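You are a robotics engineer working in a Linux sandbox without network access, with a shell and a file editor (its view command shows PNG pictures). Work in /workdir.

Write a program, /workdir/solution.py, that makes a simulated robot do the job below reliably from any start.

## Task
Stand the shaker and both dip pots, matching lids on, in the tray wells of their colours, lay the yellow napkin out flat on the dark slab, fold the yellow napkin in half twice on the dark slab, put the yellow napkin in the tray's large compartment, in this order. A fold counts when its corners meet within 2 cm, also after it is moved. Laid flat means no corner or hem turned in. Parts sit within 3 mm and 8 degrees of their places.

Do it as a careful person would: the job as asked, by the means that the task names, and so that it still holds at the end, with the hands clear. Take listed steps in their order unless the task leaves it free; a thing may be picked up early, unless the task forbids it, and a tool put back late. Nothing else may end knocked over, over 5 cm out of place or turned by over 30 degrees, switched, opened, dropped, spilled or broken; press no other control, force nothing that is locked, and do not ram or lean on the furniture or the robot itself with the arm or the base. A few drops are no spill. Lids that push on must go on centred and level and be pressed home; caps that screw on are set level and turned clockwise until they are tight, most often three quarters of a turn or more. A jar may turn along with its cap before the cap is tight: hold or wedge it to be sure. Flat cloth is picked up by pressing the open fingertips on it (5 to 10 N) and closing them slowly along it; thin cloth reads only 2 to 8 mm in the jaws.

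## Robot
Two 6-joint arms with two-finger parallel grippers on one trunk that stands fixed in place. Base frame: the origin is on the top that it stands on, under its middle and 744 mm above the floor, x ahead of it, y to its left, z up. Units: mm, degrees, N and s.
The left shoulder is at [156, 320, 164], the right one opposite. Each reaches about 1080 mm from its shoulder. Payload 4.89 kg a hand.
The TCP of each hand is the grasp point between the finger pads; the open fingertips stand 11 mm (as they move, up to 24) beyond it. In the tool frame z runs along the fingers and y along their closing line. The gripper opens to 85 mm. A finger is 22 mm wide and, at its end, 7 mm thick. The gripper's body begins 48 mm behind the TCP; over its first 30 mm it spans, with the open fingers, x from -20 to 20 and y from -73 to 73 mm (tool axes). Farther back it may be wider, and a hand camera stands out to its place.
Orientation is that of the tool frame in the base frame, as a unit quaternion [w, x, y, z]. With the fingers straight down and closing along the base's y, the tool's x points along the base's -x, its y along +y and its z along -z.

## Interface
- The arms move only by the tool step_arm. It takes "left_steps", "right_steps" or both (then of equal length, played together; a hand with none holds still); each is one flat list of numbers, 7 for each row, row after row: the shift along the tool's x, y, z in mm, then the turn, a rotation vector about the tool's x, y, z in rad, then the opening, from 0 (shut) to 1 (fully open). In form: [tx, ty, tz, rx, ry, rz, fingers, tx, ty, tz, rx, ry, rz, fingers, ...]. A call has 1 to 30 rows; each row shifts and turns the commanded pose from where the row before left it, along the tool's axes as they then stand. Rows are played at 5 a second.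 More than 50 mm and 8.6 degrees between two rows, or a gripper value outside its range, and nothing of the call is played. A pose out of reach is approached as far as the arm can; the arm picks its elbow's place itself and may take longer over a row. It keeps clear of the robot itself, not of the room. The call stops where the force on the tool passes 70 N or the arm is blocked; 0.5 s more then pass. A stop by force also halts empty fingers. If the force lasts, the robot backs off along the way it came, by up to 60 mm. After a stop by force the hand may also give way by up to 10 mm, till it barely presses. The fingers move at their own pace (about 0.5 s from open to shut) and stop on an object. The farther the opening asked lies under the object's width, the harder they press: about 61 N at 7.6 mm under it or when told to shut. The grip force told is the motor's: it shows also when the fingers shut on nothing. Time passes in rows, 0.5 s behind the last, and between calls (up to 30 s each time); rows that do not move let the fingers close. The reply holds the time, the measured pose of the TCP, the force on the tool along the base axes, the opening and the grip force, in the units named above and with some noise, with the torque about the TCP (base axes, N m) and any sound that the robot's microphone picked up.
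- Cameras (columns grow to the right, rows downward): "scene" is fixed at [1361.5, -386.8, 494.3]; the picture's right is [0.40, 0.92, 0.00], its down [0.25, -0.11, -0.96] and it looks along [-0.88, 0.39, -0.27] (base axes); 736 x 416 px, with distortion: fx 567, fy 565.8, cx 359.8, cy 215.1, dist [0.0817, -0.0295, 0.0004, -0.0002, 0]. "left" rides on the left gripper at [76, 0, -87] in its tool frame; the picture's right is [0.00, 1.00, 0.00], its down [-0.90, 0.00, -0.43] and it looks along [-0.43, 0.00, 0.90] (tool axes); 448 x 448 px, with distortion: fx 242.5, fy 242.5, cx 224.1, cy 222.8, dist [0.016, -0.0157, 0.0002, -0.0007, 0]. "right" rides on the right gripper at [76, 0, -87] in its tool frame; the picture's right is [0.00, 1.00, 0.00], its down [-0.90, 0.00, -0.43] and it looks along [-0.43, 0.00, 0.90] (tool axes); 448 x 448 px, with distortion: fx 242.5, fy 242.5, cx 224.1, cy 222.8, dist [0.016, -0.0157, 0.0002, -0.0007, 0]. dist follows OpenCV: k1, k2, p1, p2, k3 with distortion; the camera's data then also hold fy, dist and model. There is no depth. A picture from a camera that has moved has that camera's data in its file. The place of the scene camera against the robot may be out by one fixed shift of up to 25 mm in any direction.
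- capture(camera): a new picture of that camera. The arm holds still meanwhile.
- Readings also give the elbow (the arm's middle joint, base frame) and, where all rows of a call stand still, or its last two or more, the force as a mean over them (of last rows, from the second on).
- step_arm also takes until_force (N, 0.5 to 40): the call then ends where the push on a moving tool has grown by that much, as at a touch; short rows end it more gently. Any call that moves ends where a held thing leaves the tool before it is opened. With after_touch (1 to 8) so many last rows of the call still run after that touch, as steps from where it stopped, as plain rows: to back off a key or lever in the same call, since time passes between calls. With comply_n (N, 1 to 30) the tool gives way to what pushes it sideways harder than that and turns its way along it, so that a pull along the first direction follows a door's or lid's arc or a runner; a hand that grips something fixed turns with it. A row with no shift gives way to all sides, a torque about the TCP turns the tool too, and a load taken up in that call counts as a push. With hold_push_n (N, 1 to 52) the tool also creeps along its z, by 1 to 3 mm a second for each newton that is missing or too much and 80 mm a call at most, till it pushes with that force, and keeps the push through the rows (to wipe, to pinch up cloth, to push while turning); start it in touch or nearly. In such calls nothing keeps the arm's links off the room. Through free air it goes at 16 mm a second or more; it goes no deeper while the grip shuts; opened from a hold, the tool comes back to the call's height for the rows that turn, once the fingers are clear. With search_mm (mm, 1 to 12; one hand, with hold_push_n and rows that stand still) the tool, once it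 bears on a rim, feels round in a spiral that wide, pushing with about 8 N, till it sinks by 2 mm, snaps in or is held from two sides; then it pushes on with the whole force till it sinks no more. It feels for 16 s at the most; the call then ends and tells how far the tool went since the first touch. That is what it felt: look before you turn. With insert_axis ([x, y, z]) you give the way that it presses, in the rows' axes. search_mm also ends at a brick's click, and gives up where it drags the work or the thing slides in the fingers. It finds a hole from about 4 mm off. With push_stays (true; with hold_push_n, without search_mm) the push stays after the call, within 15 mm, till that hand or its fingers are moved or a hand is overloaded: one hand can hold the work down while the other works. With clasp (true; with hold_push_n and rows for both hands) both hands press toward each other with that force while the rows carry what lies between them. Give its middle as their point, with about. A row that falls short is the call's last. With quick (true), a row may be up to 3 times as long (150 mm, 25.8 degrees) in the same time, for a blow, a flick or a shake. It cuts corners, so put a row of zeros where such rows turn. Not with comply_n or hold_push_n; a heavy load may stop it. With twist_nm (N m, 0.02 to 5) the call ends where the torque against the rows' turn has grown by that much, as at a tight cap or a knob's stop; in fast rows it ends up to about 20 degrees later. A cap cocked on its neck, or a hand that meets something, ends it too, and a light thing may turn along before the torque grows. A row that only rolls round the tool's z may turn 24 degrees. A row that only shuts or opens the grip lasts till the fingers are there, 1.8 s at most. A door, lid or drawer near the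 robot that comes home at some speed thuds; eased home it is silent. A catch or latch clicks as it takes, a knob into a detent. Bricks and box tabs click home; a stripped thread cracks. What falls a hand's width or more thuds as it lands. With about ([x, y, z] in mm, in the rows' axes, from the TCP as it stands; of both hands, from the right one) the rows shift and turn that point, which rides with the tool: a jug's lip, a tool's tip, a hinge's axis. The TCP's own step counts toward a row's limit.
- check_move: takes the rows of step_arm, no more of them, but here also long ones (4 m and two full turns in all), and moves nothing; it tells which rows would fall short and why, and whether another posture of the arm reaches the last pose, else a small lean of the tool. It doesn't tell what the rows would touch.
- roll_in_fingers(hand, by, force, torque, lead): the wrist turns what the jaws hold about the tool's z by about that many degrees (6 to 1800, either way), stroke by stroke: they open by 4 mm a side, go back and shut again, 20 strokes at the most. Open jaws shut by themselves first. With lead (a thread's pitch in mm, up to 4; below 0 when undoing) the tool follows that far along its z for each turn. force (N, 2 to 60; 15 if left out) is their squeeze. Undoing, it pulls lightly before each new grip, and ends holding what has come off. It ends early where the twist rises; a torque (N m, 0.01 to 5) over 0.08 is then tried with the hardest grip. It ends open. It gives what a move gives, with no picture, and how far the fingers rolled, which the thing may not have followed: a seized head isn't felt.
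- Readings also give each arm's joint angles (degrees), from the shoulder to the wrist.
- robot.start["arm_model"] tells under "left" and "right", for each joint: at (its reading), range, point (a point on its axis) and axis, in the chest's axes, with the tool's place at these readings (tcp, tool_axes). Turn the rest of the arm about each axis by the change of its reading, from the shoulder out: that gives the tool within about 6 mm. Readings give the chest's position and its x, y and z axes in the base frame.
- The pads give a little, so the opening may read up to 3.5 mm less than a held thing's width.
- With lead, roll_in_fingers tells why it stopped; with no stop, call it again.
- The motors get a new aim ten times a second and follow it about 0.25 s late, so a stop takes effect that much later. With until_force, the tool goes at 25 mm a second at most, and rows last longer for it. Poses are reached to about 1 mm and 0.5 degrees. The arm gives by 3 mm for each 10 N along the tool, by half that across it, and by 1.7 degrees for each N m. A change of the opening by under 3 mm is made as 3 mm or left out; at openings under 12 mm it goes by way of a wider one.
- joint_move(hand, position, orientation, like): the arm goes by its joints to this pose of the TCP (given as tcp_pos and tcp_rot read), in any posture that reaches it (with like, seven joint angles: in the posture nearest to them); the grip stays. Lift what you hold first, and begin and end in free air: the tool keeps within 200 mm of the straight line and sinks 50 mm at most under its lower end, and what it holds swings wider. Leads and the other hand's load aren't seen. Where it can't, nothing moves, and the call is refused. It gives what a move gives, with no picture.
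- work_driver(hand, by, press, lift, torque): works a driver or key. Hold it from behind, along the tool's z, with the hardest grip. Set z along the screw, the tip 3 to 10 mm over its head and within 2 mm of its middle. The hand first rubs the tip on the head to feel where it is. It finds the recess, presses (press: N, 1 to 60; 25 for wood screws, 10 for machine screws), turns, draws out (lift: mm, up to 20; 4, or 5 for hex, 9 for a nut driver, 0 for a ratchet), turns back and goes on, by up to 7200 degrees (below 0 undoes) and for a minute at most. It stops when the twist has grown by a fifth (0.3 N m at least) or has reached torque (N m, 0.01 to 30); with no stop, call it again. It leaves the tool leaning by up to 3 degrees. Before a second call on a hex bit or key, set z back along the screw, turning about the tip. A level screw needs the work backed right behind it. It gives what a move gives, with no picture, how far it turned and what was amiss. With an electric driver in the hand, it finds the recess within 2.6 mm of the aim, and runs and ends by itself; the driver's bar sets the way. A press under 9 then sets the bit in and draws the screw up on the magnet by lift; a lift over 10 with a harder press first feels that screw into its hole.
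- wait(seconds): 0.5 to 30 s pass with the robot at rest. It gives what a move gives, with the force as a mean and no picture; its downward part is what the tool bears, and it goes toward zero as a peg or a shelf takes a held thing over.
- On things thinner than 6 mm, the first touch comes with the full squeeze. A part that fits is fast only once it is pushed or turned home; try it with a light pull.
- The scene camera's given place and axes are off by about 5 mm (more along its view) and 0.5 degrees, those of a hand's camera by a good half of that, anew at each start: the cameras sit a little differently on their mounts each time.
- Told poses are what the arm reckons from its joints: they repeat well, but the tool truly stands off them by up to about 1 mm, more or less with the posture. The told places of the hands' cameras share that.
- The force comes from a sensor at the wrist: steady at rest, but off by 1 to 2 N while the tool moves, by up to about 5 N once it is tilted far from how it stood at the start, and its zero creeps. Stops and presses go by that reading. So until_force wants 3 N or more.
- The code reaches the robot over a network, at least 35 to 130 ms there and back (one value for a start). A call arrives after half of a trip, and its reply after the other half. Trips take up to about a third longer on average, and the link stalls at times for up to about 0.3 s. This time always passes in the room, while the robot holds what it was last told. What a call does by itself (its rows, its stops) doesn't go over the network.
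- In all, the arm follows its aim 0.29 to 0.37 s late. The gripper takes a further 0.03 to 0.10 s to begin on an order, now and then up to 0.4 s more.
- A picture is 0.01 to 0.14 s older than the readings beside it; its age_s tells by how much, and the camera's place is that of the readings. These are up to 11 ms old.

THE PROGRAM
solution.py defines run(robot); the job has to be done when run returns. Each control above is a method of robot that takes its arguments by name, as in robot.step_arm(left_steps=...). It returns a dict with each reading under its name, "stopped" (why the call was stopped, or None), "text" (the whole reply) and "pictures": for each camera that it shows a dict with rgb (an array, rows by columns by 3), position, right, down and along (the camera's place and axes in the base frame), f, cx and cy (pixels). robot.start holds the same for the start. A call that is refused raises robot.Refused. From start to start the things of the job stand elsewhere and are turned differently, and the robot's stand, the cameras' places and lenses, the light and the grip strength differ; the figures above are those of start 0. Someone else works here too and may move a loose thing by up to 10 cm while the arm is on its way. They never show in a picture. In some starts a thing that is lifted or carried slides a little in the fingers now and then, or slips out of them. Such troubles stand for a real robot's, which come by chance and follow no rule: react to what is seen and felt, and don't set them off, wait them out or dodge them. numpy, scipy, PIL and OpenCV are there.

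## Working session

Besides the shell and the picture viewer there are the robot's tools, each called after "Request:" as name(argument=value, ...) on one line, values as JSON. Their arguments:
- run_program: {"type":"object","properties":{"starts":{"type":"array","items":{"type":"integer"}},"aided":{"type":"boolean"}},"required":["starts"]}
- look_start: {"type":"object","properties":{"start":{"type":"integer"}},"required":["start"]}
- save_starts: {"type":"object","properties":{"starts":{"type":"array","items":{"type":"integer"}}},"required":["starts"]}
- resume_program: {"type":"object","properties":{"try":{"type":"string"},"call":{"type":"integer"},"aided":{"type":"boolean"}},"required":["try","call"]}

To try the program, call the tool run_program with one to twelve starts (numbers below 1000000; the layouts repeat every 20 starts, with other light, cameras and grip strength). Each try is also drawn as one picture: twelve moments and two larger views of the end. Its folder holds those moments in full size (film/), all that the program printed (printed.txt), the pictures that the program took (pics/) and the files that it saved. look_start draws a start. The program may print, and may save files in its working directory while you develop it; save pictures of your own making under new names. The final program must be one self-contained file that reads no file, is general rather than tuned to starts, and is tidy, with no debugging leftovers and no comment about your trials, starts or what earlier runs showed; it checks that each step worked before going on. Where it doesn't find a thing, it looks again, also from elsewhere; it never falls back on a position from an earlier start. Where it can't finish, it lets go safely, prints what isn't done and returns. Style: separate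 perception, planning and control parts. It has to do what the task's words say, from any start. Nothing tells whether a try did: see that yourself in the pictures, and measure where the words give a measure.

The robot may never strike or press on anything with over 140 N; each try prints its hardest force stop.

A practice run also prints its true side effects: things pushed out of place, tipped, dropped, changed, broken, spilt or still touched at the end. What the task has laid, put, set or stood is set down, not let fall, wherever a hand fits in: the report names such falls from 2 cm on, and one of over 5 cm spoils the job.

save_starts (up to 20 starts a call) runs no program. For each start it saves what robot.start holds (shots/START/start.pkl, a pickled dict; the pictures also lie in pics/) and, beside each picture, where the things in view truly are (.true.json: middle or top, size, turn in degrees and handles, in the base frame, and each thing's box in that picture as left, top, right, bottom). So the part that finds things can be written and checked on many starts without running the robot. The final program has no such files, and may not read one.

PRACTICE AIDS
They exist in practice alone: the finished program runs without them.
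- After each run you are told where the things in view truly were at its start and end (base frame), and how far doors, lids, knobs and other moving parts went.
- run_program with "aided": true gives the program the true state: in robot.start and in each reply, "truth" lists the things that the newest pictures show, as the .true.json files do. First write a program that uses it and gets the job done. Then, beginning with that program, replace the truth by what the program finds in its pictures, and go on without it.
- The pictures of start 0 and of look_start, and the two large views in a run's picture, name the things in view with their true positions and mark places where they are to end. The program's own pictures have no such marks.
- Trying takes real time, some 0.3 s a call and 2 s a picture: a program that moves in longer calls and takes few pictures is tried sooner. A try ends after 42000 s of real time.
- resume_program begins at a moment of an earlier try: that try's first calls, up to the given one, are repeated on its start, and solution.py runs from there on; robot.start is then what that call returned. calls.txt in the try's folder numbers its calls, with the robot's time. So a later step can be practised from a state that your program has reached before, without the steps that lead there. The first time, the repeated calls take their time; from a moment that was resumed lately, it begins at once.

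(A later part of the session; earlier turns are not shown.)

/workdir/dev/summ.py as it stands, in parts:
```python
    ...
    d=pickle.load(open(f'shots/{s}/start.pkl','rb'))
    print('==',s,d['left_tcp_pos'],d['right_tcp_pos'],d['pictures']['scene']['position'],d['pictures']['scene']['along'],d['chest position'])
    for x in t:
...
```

View /workdir/dev/m0.png

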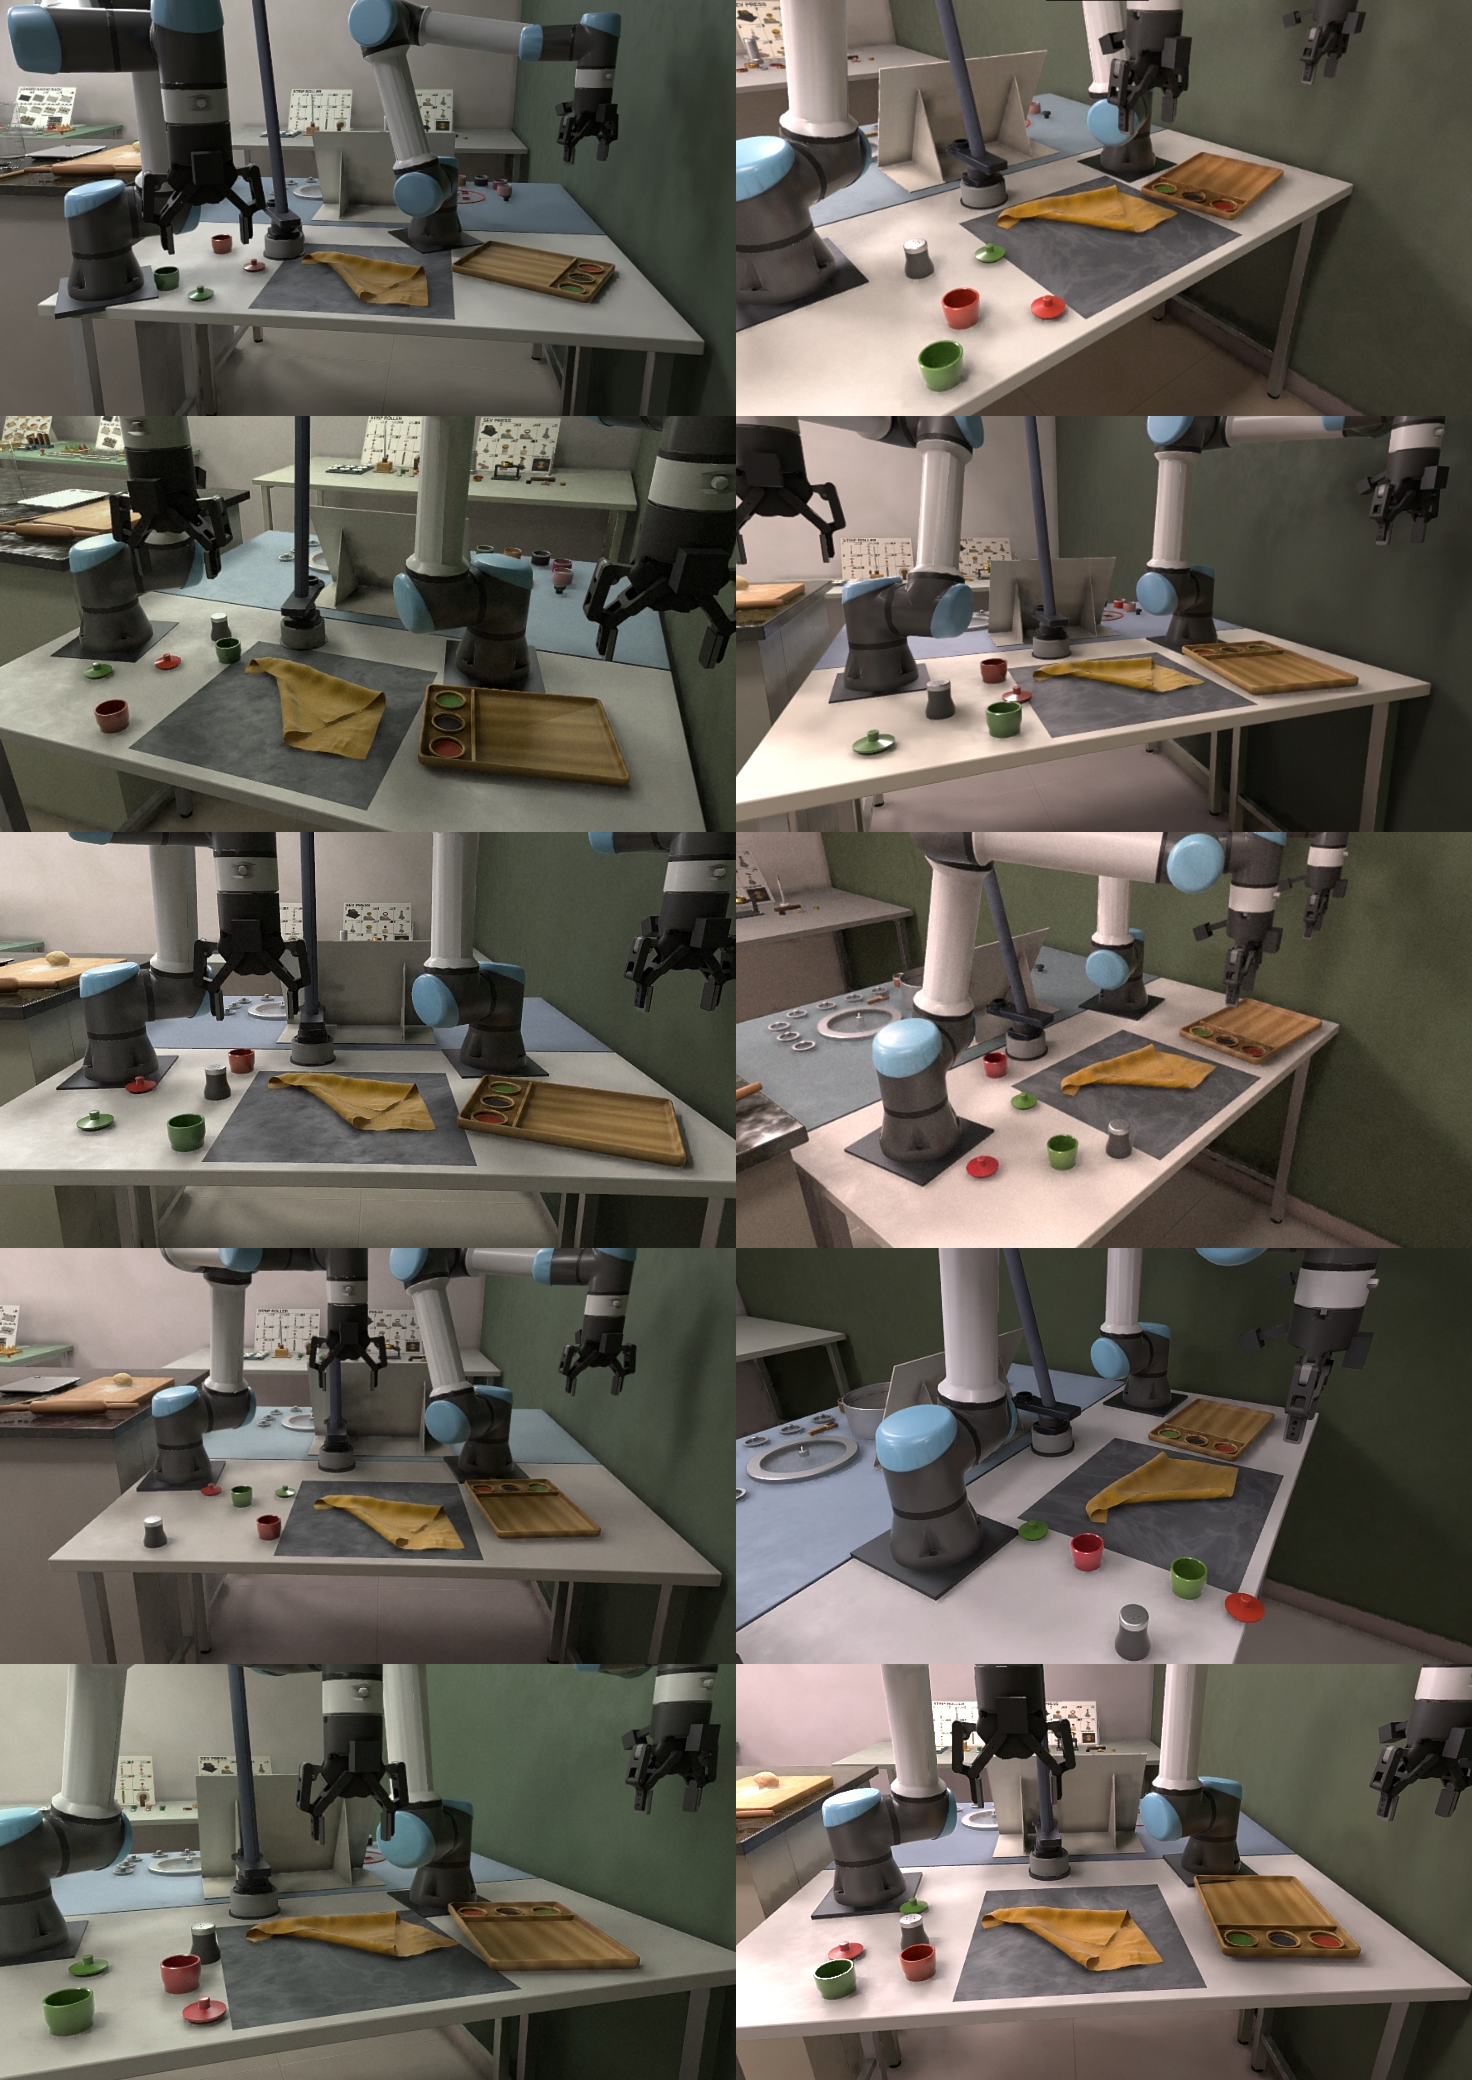

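View /workdir/dev/m1.png

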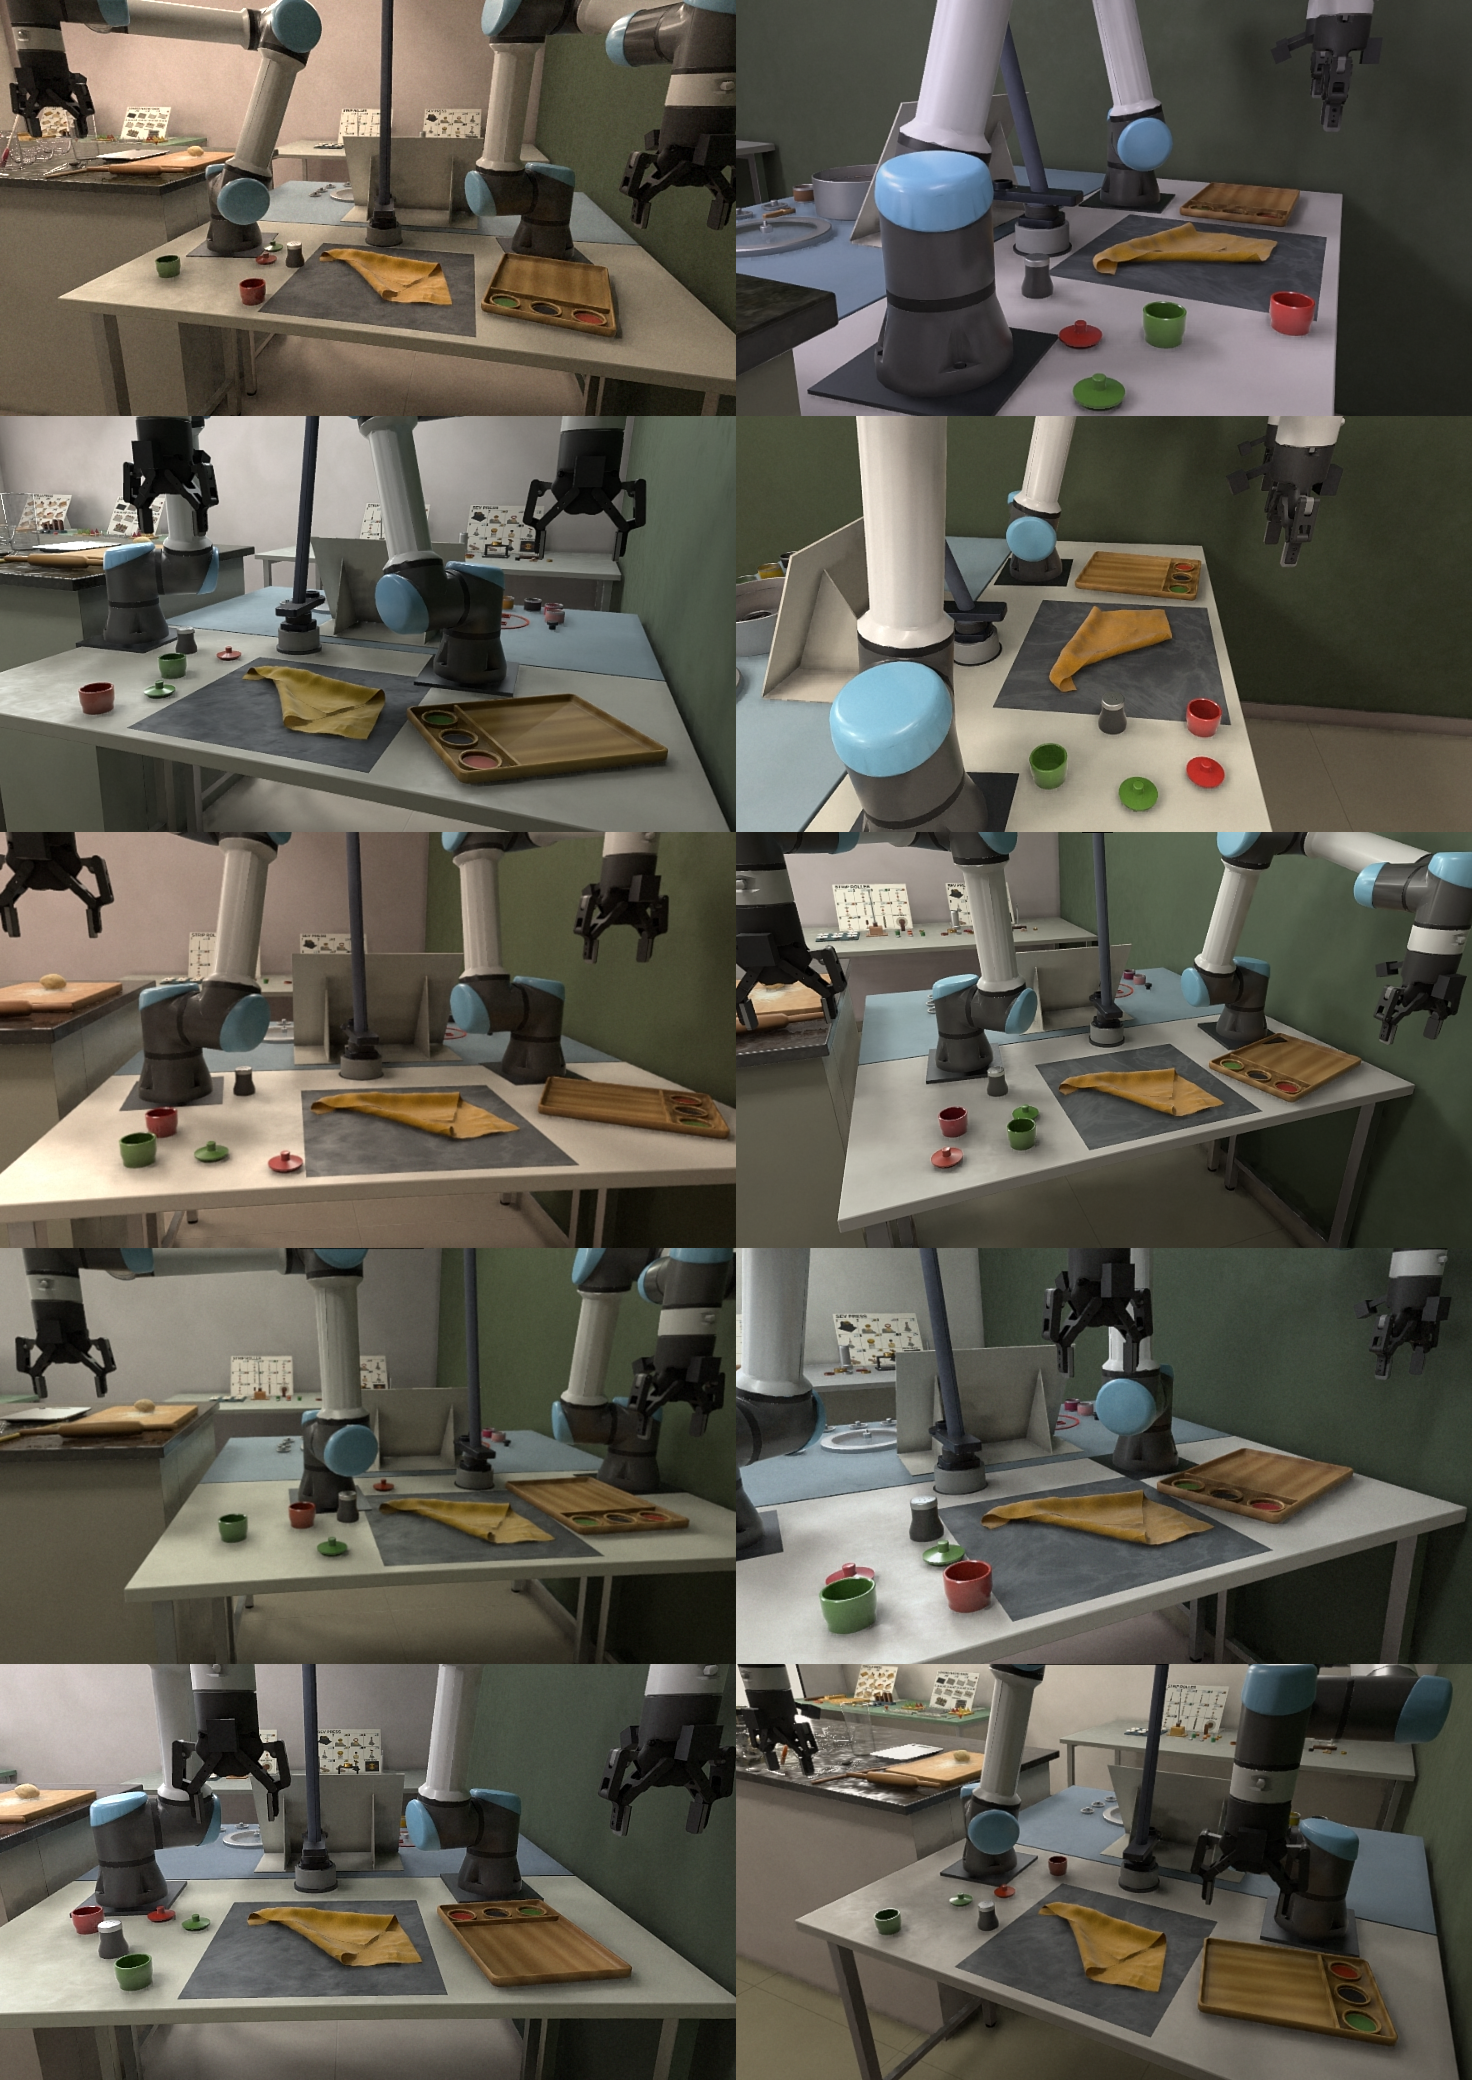

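```bash
cd /workdir; cat > dev/base.py <<'E'
import numpy as np, cv2, time, pickle
from scipy.spatial.transform import Rotation as Rot

def quat_to_R(q): return Rot.from_quat([q[1],q[2],q[3],q[0]]).as_matrix()
R_DOWN=np.diag([-1.,1,-1])
def toolR(yaw=0,tilt=0,roll=0):
    return Rot.from_euler('z',yaw,degrees=True).as_matrix()@R_DOWN@Rot.from_euler('y',tilt,degrees=True).as_matrix()@Rot.from_euler('x',roll,degrees=True).as_matrix()
class Bot:
    def __init__(s,robot):
        s.r=robot; s.last=robot.start; s.cmd={}; s.open={}; s.n=0
        for h in('left','right'):
            s.sync(h); s.open[h]=min(1.0,robot.start[h+'_width']/85) if robot.start[h+'_grip_force']<5 else 0.0
    def pos(s,h): return np.array(s.last[h+'_tcp_pos'],float)
    def rot(s,h): return quat_to_R(s.last[h+'_tcp_rot'])
    def sync(s,h): s.cmd[h]=(s.pos(h),s.rot(h))
    def rows(s,h,poses):
        p,R=s.cmd[h]; out=[]
        for q,Q,o in poses:
            out+=list(R.T@(q-p))+list(Rot.from_matrix(R.T@Q).as_rotvec())+[o]
            p,R=q,Q
        return [float(v) for v in out]
    def play(s,paths,**kw):
        n=len(next(iter(paths.values())))
        for i in range(0,n,30):
            a={h+'_steps':s.rows(h,P[i:i+30]) for h,P in paths.items()}
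            s.last=s.r.step_arm(**a,**kw)
            for h,P in paths.items():
                q,Q,o=P[i:i+30][-1]; s.cmd[h]=(q,Q); s.open[h]=o
            if s.last['stopped'] or kw:
                for h in paths: s.sync(h)
            if s.last['stopped']:
                print('STOP',s.last['stopped']); break
        return s.last
    def line(s,goals,step=45,astep=8,**kw):
        G={}
        for h,g in goals.items():
            g=list(g)+[None]*(3-len(g))
            p,R=s.cmd[h]
            G[h]=(p if g[0] is None else np.array(g[0],float),R if g[1] is None else g[1],s.open[h] if g[2] is None else g[2])
        n=1
        for h,(q,Q,o) in G.items():
            p,R=s.cmd[h]
            n=max(n,int(np.ceil(np.linalg.norm(q-p)/step)),int(np.ceil(np.degrees(Rot.from_matrix(R.T@Q).magnitude())/astep)))
        paths={}
        for h,(q,Q,o) in G.items():
            p,R=s.cmd[h]; rv=Rot.from_matrix(R.T@Q).as_rotvec()
            paths[h]=[(p+(q-p)*t,R@Rot.from_rotvec(rv*t).as_matrix(),o) for t in np.arange(1,n+1)/n]
        return s.play(paths,**kw)
    def go(s,h,p=None,R=None,o=None,**kw): return s.line({h:(p,R,o)},**kw)
    def cap(s,c,name=None):
        r=s.r.capture(camera=c); s.lastcap=r
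        if name: pickle.dump(r,open(name+'.pkl','wb'))
        return r['pictures'][c]
    def show(s,h,tag=''):
        L=s.last
        print(tag,'t',L['time'],h,L[h+'_tcp_pos'],'cmd',np.round(s.cmd[h][0],1),'F',L[h+'_ft_force'],'w',L[h+'_width'],'g',L[h+'_grip_force'],'q',L[h+'_joint angles'],L['stopped'])
def truth(r,name):
    for t in r['truth'] if isinstance(r['truth'],list) else r['truth']['things']:
        if t['name']==name: return t
E
cat > dev/e1.py <<'E'
def run(robot):
    b=Bot(robot); t0=time.time()
    print(robot.start['truth']); print([a for a in dir(robot) if not a.startswith('_')])
    T=lambda n: truth(robot.start,n)
    r=b.go('right',[330,110,300],toolR(0)); print(r['text']); print({k:(v if k!='pictures' else list(v)) for k,v in r.items() if k!='text'}); print(time.time()-t0)
    b.cap('right','c0'); print(b.lastcap['text']); print(time.time()-t0)
    b.go('right',[300,100,300],toolR(0,25)); b.show('right'); b.cap('right','c1')
    b.go('right',[300,200,130],toolR(0,25)); b.show('right'); b.cap('right','c2')
    b.go('right',[250,20,130],toolR(0,25)); b.show('right'); b.cap('right','c3')
    for n in ['salsa pot lid','salsa pot','pepper shaker']:
        c=np.array(T(n)['centre'])
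        b.go('right',[c[0],c[1],130],toolR(0)); b.go('right',[c[0],c[1],85]);b.show('right'); b.cap('right','d'+n.replace(' ',''))
        b.go('right',[c[0],c[1],130])
    b.go('left',[360,360,130],toolR(0)); b.show('left'); b.cap('left','w0')
    b.go('left',[340,345,60],toolR(0)); b.show('left'); b.cap('left','w1')
    b.cap('scene','s0')
    print(time.time()-t0)
E
cat dev/base.py dev/e1.py > solution.py
```

```text
(no output)
```

Request:
run_program(starts=[1], aided=true)

```text
start 1: the program ran to its end; ended at 20 s after 25 calls; force stops 0; side effects: none; picture: runs/002_start1/film.png
truly, at the start (base frame, mm): bamboo tasting tray middle [312.0, 471.0, 7.0], turned -170.0 degrees; salsa pot middle [359.0, -258.0, 18.0], turned -30.0 degrees; salsa pot lid middle [431.0, -149.0, 10.0], turned -138.0 degrees; guacamole pot middle [449.0, -337.0, 18.0], turned 132.0 degrees; guacamole pot lid middle [229.0, -128.0, 10.0], turned 9.0 degrees; pepper shaker middle [187.0, -247.0, 27.0], turned 53.0 degrees; yellow napkin middle [213.0, 129.0, 2.0], its own corners [[220.0, 231.0, -2.0], [353.0, 276.0, -3.0], [281.0, 181.0, 0.0], [160.0, -44.0, -3.0]], 43% lying open; dark slab top [284.0, 98.0, -3.0], turned -92.0 degrees; tray's large compartment top [304.0, 514.0, 3.0], turned -170.0 degrees
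truly, at the end (base frame, mm): bamboo tasting tray middle [312.0, 471.0, 7.0], turned -170.0 degrees; salsa pot middle [359.0, -258.0, 18.0], turned -30.0 degrees; salsa pot lid middle [431.0, -149.0, 10.0], turned -138.0 degrees; guacamole pot middle [449.0, -337.0, 18.0], turned 132.0 degrees; guacamole pot lid middle [229.0, -128.0, 10.0], turned 9.0 degrees; pepper shaker middle [187.0, -247.0, 27.0], turned 53.0 degrees; yellow napkin middle [213.0, 129.0, 2.0], its own corners [[220.0, 231.0, -2.0], [353.0, 276.0, -3.0], [281.0, 181.0, 0.0], [160.0, -44.0, -3.0]], 43% lying open; dark slab top [284.0, 98.0, -3.0], turned -92.0 degrees; tray's large compartment top [304.0, 514.0, 3.0], turned -170.0 degrees
12.0, 471.0, 7.0], 'size': [237.0, 326.0, 20.0], 'yaw': -170.0, 'tilt': 0, 'foot_top_z': [-3.0, 17.0]}, {'name': 'salsa pot', 'centre': [359.0, -258.0, 18.0], 'size': [55.0, 55.0, 41.0], 'yaw': -30.0, 'tilt': 0, 'foot_top_z': [-3.0, 38.0]}, {'name': 'salsa pot lid', 'centre': [431.0, -149.0, 10.0], 'size': [55.0, 55.0, 27.0], 'yaw': -138.0, 'tilt': 0, 'foot_top_z': [-3.0, 24.0]}, {'name': 'guacamole pot', 'centre': [449.0, -337.0, 18.0], 'size': [55.0, 55.0, 41.0], 'yaw': 132.0, 'tilt': 0, 'foot_top_z': [-3.0, 38.0]}, {'name': 'guacamole pot lid', 'centre': [229.0, -128.0, 10.0], 'size': [55.0, 55.0, 27.0], 'yaw': 9.0, 'tilt': 0, 'foot_top_z': [-3.0, 24.0]}, {'name': 'pepper shaker', 'centre': [187.0, -247.0, 27.0], 'size': [49.0, 49.0, 59.0], 'yaw': 53.0, 'tilt': 0, 'foot_top_z': [-3.0, 56.0]}, {'name': 'yellow napkin', 'centre': [213.0, 129.0, 2.0], 'corners': [[353.0, 276.0, -3.0], [179.0, 260.0, 5.0], [108.0, -24.0, 6.0], [160.0, -44.0, -3.0]], 'top_z': 23.0, 'own_corners': [[220.0, 231.0, -2.0], [353.0, 276.0, -3.0], [281.0, 181.0, 0.0], [160.0, -44.0,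 -3.0]], 'lies_open': 0.43}, {'name': 'dark slab', 'top': [284.0, 98.0, -3.0], 'size': [420.0, 420.0], 'yaw': -92.0}, {'name': "tray's large compartment", 'top': [304.0, 514.0, 3.0], 'size': [223.0, 225.0], 'yaw': -170.0}], 'pictures': []}
1.0098700523376465
taken
1.4746675491333008
 t 3.1 right [300.2, 100.6, 300.1] cmd [300. 100. 300.] F [0.9, -1.0, -2.1] w 85.3 g 0.0 q [44.3, 16.6, 0.0, 76.3, 74.7, 73.0, 41.6] None
 t 4.8 right [300.1, 200.1, 129.6] cmd [300. 200. 130.] F [0.2, -1.6, -2.0] w 85.3 g 0.0 q [50.3, 33.4, 0.0, 77.6, 94.4, 71.2, 47.4] None
 t 6.6 right [250.1, 19.4, 129.8] cmd [250.  20. 130.] F [0.4, -0.6, -1.6] w 85.3 g 0.1 q [41.6, 10.5, 0.0, 110.2, 101.8, 73.7, 38.9] None
 t 9.3 right [431.3, -149.6, 84.9] cmd [ 431. -149.   85.] F [-0.5, 0.0, 0.2] w 85.3 g 0.1 q [19.2, 6.2, 0.0, 125.2, 131.4, 90.2, 19.5] None
 t 12.3 right [359.5, -258.6, 85.3] cmd [ 359. -258.   85.] F [0.1, -0.4, 0.2] w 85.3 g 0.0 q [5.3, -11.8, 0.0, 141.9, 130.1, 90.2, 5.5] None
 t 15.6 right [187.4, -247.1, 113.5] cmd [ 187. -247.   85.] F [-0.6, -0.1, 0.4] w 85.3 g 0.1 q [15.3, -47.0, 0.0, 151.5, 104.5, 90.2, 15.5] None
 t 18.4 left [359.3, 359.7, 129.8] cmd [360. 360. 130.] F [0.1, 0.7, 0.2] w 85.3 g 0.2 q [-14.5, -24.1, 0.0, 141.5, 117.4, 90.1, -14.5] None
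 t 19.5 left [339.6, 344.3, 60.5] cmd [340. 345.  60.] F [0.3, 0.0, 0.4] w 85.3 g 0.2 q [-12.3, -17.9, 0.0, 150.6, 132.6, 90.1, -12.3] None
16.61491894721985
```

```bash
cd /workdir; ls -R runs/002_start1 | head -60; cat runs/002_start1/calls.txt | cut -c1-200; head -c 5000 runs/002_start1/printed.txt
```

```text
runs/002_start1:
c0.pkl
c1.pkl
c2.pkl
c3.pkl
calls.txt
dpeppershaker.pkl
dsalsapot.pkl
dsalsapotlid.pkl
film
film.png
pics
printed.txt
s0.pkl
solution.py
w0.pkl
w1.pkl

runs/002_start1/film:
00_0s.png
01_0s.png
02_7s.png
03_7s.png
04_12s.png
05_12s.png
06_18s.png
07_18s.png
08_20s.png
09_20s.png
10_20s.png
11_20s.png

runs/002_start1/pics:
000_left.json
000_left.png
000_right.json
000_right.png
000_scene.json
000_scene.png
002_right.json
002_right.png
004_right.json
004_right.png
006_right.json
006_right.png
009_right.json
009_right.png
012_right.json
012_right.png
017_right.json
017_right.png
021_right.json
021_right.png
025_left.json
025_left.png
027_left.json
027_left.png
028_scene.json
028_scene.png
1 1.6 s step_arm
2 1.7 s capture
3 3.1 s step_arm
4 3.2 s capture
5 4.8 s step_arm
6 4.9 s capture
7 6.6 s step_arm
8 6.6 s capture
9 8.5 s step_arm
10 9.3 s step_arm
11 9.4 s capture
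12 10.2 s step_arm
13 11.5 s step_arm
14 12.3 s step_arm
15 12.4 s capture
16 13.3 s step_arm
17 14.7 s step_arm
18 15.6 s step_arm
19 15.6 s capture
20 16.5 s step_arm
21 18.4 s step_arm
22 18.4 s capture
23 19.5 s step_arm
24 19.5 s capture
25 19.6 s capture
[{'name': 'bamboo tasting tray', 'centre': [312.0, 471.0, 7.0], 'size': [237.0, 326.0, 20.0], 'yaw': -170.0, 'tilt': 0, 'foot_top_z': [-3.0, 17.0]}, {'name': 'salsa pot', 'centre': [359.0, -258.0, 18.0], 'size': [55.0, 55.0, 41.0], 'yaw': -30.0, 'tilt': 0, 'foot_top_z': [-3.0, 38.0]}, {'name': 'salsa pot lid', 'centre': [431.0, -149.0, 10.0], 'size': [55.0, 55.0, 27.0], 'yaw': -138.0, 'tilt': 0, 'foot_top_z': [-3.0, 24.0]}, {'name': 'guacamole pot', 'centre': [449.0, -337.0, 18.0], 'size': [55.0, 55.0, 41.0], 'yaw': 132.0, 'tilt': 0, 'foot_top_z': [-3.0, 38.0]}, {'name': 'guacamole pot lid', 'centre': [229.0, -128.0, 10.0], 'size': [55.0, 55.0, 27.0], 'yaw': 9.0, 'tilt': 0, 'foot_top_z': [-3.0, 24.0]}, {'name': 'pepper shaker', 'centre': [187.0, -247.0, 27.0], 'size': [49.0, 49.0, 59.0], 'yaw': 53.0, 'tilt': 0, 'foot_top_z': [-3.0, 56.0]}, {'name': 'yellow napkin', 'centre': [213.0, 129.0, 2.0], 'corners': [[353.0, 276.0, -3.0], [179.0, 260.0, 5.0], [108.0, -24.0, 6.0], [160.0, -44.0, -3.0]], 'top_z': 23.0, 'own_corners': [[220.0, 231.0, -2.0], [353.0, 276.0, -3.0], [281.0, 181.0, 0.0], [160.0, -44.0, -3.0]], 'lies_open': 0.43}, {'name': 'dark slab', 'top': [284.0, 98.0, -3.0], 'size': [420.0, 420.0], 'yaw': -92.0}, {'name': "tray's large compartment", 'top': [304.0, 514.0, 3.0], 'size': [223.0, 225.0], 'yaw': -170.0}]
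['Refused', 'start']
time: 1.6
left_tcp_pos: [490.4, 520.2, 286.1]
left_tcp_rot: [0.0, 0.0, 1.0, 0.0]
left_ft_force: [-0.1, -0.2, 0.1]
left_wrist_torque: [0.03, -0.01, 0.01]
left_width: 85.3
left_grip_force: 0.0
left_joint angles: [-30.7, -9.0, 0.0, 107.2, 98.1, 90.0, -30.7]
left_elbow: [5.9, 380.1, 583.8]
right_tcp_pos: [329.6, 110.1, 299.9]
right_tcp_rot: [0.0, 0.0, 1.0, -0.001]
right_ft_force: [0.2, -0.4, -0.1]
right_wrist_torque: [0.08, 0.02, -0.01]
right_width: 85.3
right_grip_force: 0.0
right_joint angles: [50.0, 12.2, 0.0, 83.3, 95.4, 90.1, 50.0]
right_elbow: [112.1, -347.0, 580.0]
right joints allow a turn about the tool's z of: [120.0, -220.0]
chest position: [0.0, 0.1, 163.8]
chest axes: [[1.0, 0.0, 0.0], [0.0, 1.0, 0.0], [0.0, 0.0, 1.0]]
{'stopped': None, 'time': 1.6, 'left_tcp_pos': [490.4, 520.2, 286.1], 'left_tcp_rot': [0.0, 0.0, 1.0, 0.0], 'left_ft_force': [-0.1, -0.2, 0.1], 'left_wrist_torque': [0.03, -0.01, 0.01], 'left_width': 85.3, 'left_grip_force': 0.0, 'left_joint angles': [-30.7, -9.0, 0.0, 107.2, 98.1, 90.0, -30.7], 'left_elbow': [5.9, 380.1, 583.8], 'right_tcp_pos': [329.6, 110.1, 299.9], 'right_tcp_rot': [0.0, 0.0, 1.0, -0.001], 'right_ft_force': [0.2, -0.4, -0.1], 'right_wrist_torque': [0.08, 0.02, -0.01], 'right_width': 85.3, 'right_grip_force': 0.0, 'right_joint angles': [50.0, 12.2, 0.0, 83.3, 95.4, 90.1, 50.0], 'right_elbow': [112.1, -347.0, 580.0], "right joints allow a turn about the tool's z of": [120.0, -220.0], 'chest position': [0.0, 0.1, 163.8], 'chest axes': [[1.0, 0.0, 0.0], [0.0, 1.0, 0.0], [0.0, 0.0, 1.0]], 'truth': [{'name': 'bamboo tasting tray', 'centre': [312.0, 471.0, 7.0], 'size': [237.0, 326.0, 20.0], 'yaw': -170.0, 'tilt': 0, 'foot_top_z': [-3.0, 17.0]}, {'name': 'salsa pot', 'centre': [359.0, -258.0, 18.0], 'size': [55.0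, 55.0, 41.0], 'yaw': -30.0, 'tilt': 0, 'foot_top_z': [-3.0, 38.0]}, {'name': 'salsa pot lid', 'centre': [431.0, -149.0, 10.0], 'size': [55.0, 55.0, 27.0], 'yaw': -138.0, 'tilt': 0, 'foot_top_z': [-3.0, 24.0]}, {'name': 'guacamole pot', 'centre': [449.0, -337.0, 18.0], 'size': [55.0, 55.0, 41.0], 'yaw': 132.0, 'tilt': 0, 'foot_top_z': [-3.0, 38.0]}, {'name': 'guacamole pot lid', 'centre': [229.0, -128.0, 10.0], 'size': [55.0, 55.0, 27.0], 'yaw': 9.0, 'tilt': 0, 'foot_top_z': [-3.0, 24.0]}, {'name': 'pepper shaker', 'centre': [187.0, -247.0, 27.0], 'size': [49.0, 49.0, 59.0], 'yaw': 53.0, 'tilt': 0, 'foot_top_z': [-3.0, 56.0]}, {'name': 'yellow napkin', 'centre': [213.0, 129.0, 2.0], 'corners': [[353.0, 276.0, -3.0], [179.0, 260.0, 5.0], [108.0, -24.0, 6.0], [160.0, -44.0, -3.0]], 'top_z': 23.0, 'own_corners': [[220.0, 231.0, -2.0], [353.0, 276.0, -3.0], [281.0, 181.0, 0.0], [160.0, -44.0, -3.0]], 'lies_open': 0.43}, {'name': 'dark slab', 'top': [284.0, 98.0, -3.0], 'size': [420.0, 420.0], 'yaw': -92.0}, {'name': "tray's large compartment", 'top': [304.0, 514.0, 3.0], 'size': [223.0, 225.0], 'yaw': -170.0}], 'pictures': []}
1.0098700523376465
taken
1.4746675491333008
 t 3.1 right [300.2, 100.6, 300.1] cmd [300. 100. 300.] F [0.9, -1.0, -2.1] w 85.3 g 0.0 q [44.3, 16.6, 0.0, 76.3, 74.7, 73.0, 41.6] None
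 t 4.8 right [300.1, 200.1, 129.6] cmd [300. 200. 130.] F [0.2, -1.6, -2.0] w 85.3 g 0.0 q [50.3, 33.4, 0.0, 77.6, 94.4, 71.2, 47.4] None
 t 6.6 right [250.1, 19.4, 129.8] cmd [250.  20. 130.] F [0.4, -0.6, -1.6] w 85.3 g 0.1 q [41.6, 10.5, 0.0, 110.2, 101.8, 73.7, 38.9] None
 t 9.3 right [431.3, -149.6, 84.9] cmd [ 431. -149.   85.] F [-0.5, 0.0, 0.2] w 85.3 g 0.1 q [19.2, 6.2, 0.0, 125.2, 131.4, 90.2, 19.5] None
 t 12.3 right [359.5, -258.6, 85.3] cmd [ 359. -258.   85.] F [0.1, -0.4, 0.2] w 85.3 g 0.0 q [5.3, -11.8, 0.0, 141.9
```

View /workdir/runs/002_start1/film.png

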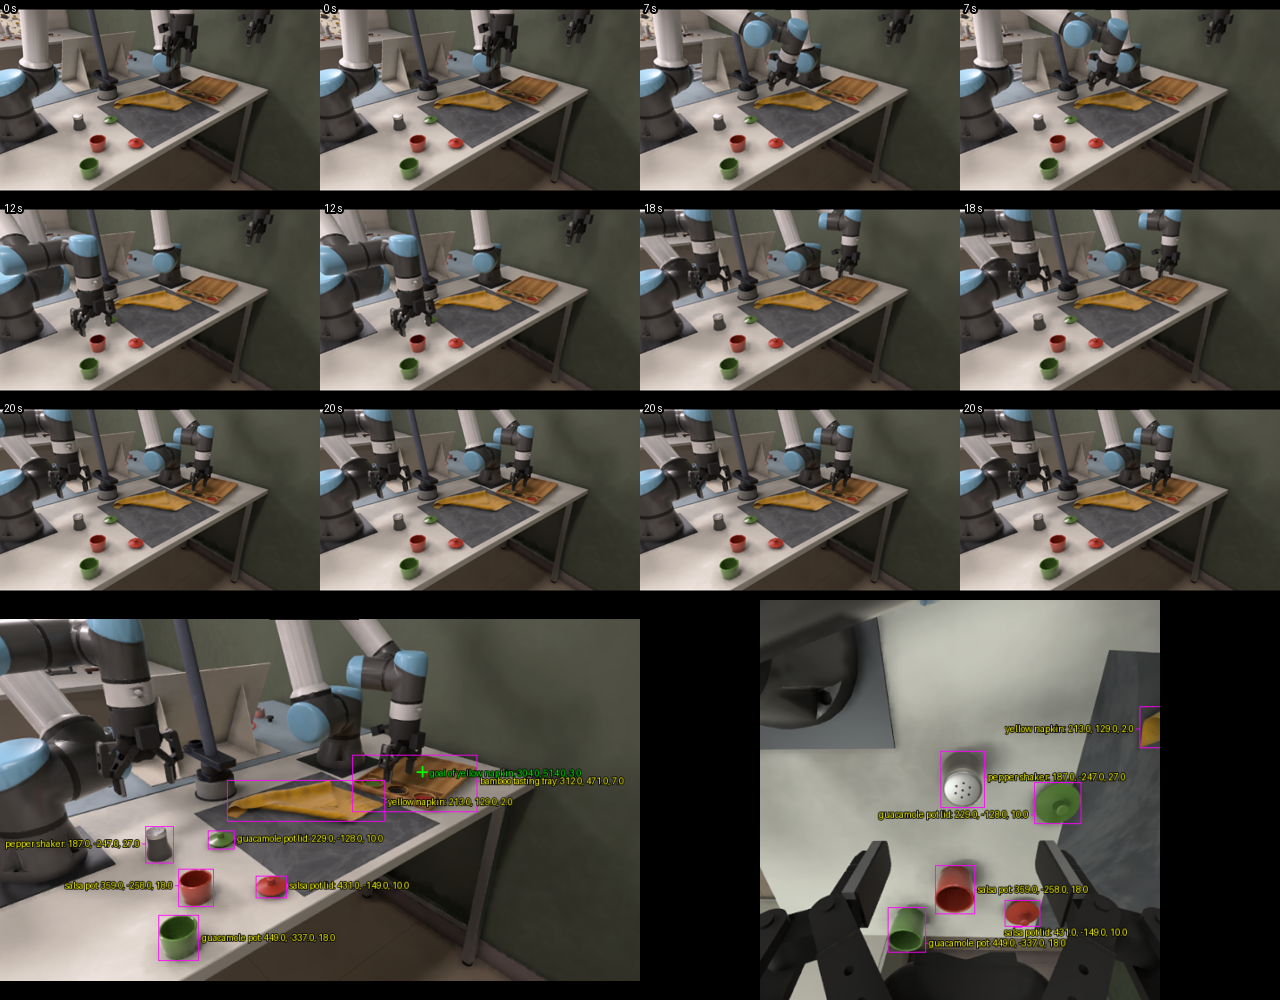

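```bash
cd /workdir; cat > dev/mont.py <<'E'
import sys,pickle,numpy as np,cv2
from PIL import Image
def load(f):
    if f.endswith('.pkl'):
        d=pickle.load(open(f,'rb')); d=d.get('pictures',None) and list(d['pictures'].values())[0] or d
        return np.array(d['rgb'])
    return np.array(Image.open(f).convert('RGB'))
out,cols,sc=sys.argv[1],int(sys.argv[2]),float(sys.argv[3])
ims=[load(f) for f in sys.argv[4:]]
ims=[cv2.resize(i,None,fx=sc,fy=sc,interpolation=cv2.INTER_CUBIC if sc>1 else cv2.INTER_AREA) for i in ims]
h=max(i.shape[0] for i in ims); w=max(i.shape[1] for i in ims)
W=np.zeros((h*((len(ims)+cols-1)//cols),w*cols,3),np.uint8)
for k,i in enumerate(ims):
    i=i.copy(); cv2.putText(i,sys.argv[4+k].split('/')[-1].rsplit('.',1)[0],(3,14),cv2.FONT_HERSHEY_SIMPLEX,0.45,(0,255,255),1)
    W[(k//cols)*h:(k//cols)*h+i.shape[0],(k%cols)*w:(k%cols)*w+i.shape[1]]=i
Image.fromarray(W).save(out)
E
R=runs/002_start1; python3 dev/mont.py dev/a.png 2 1.7 $R/c0.pkl $R/c1.pkl $R/c2.pkl $R/c3.pkl;  python3 dev/mont.py dev/b.png 2 1.7 $R/dsalsapot.pkl $R/dsalsapotlid.pkl $R/w0.pkl $R/w1.pkl
```

```text
(no output)
```

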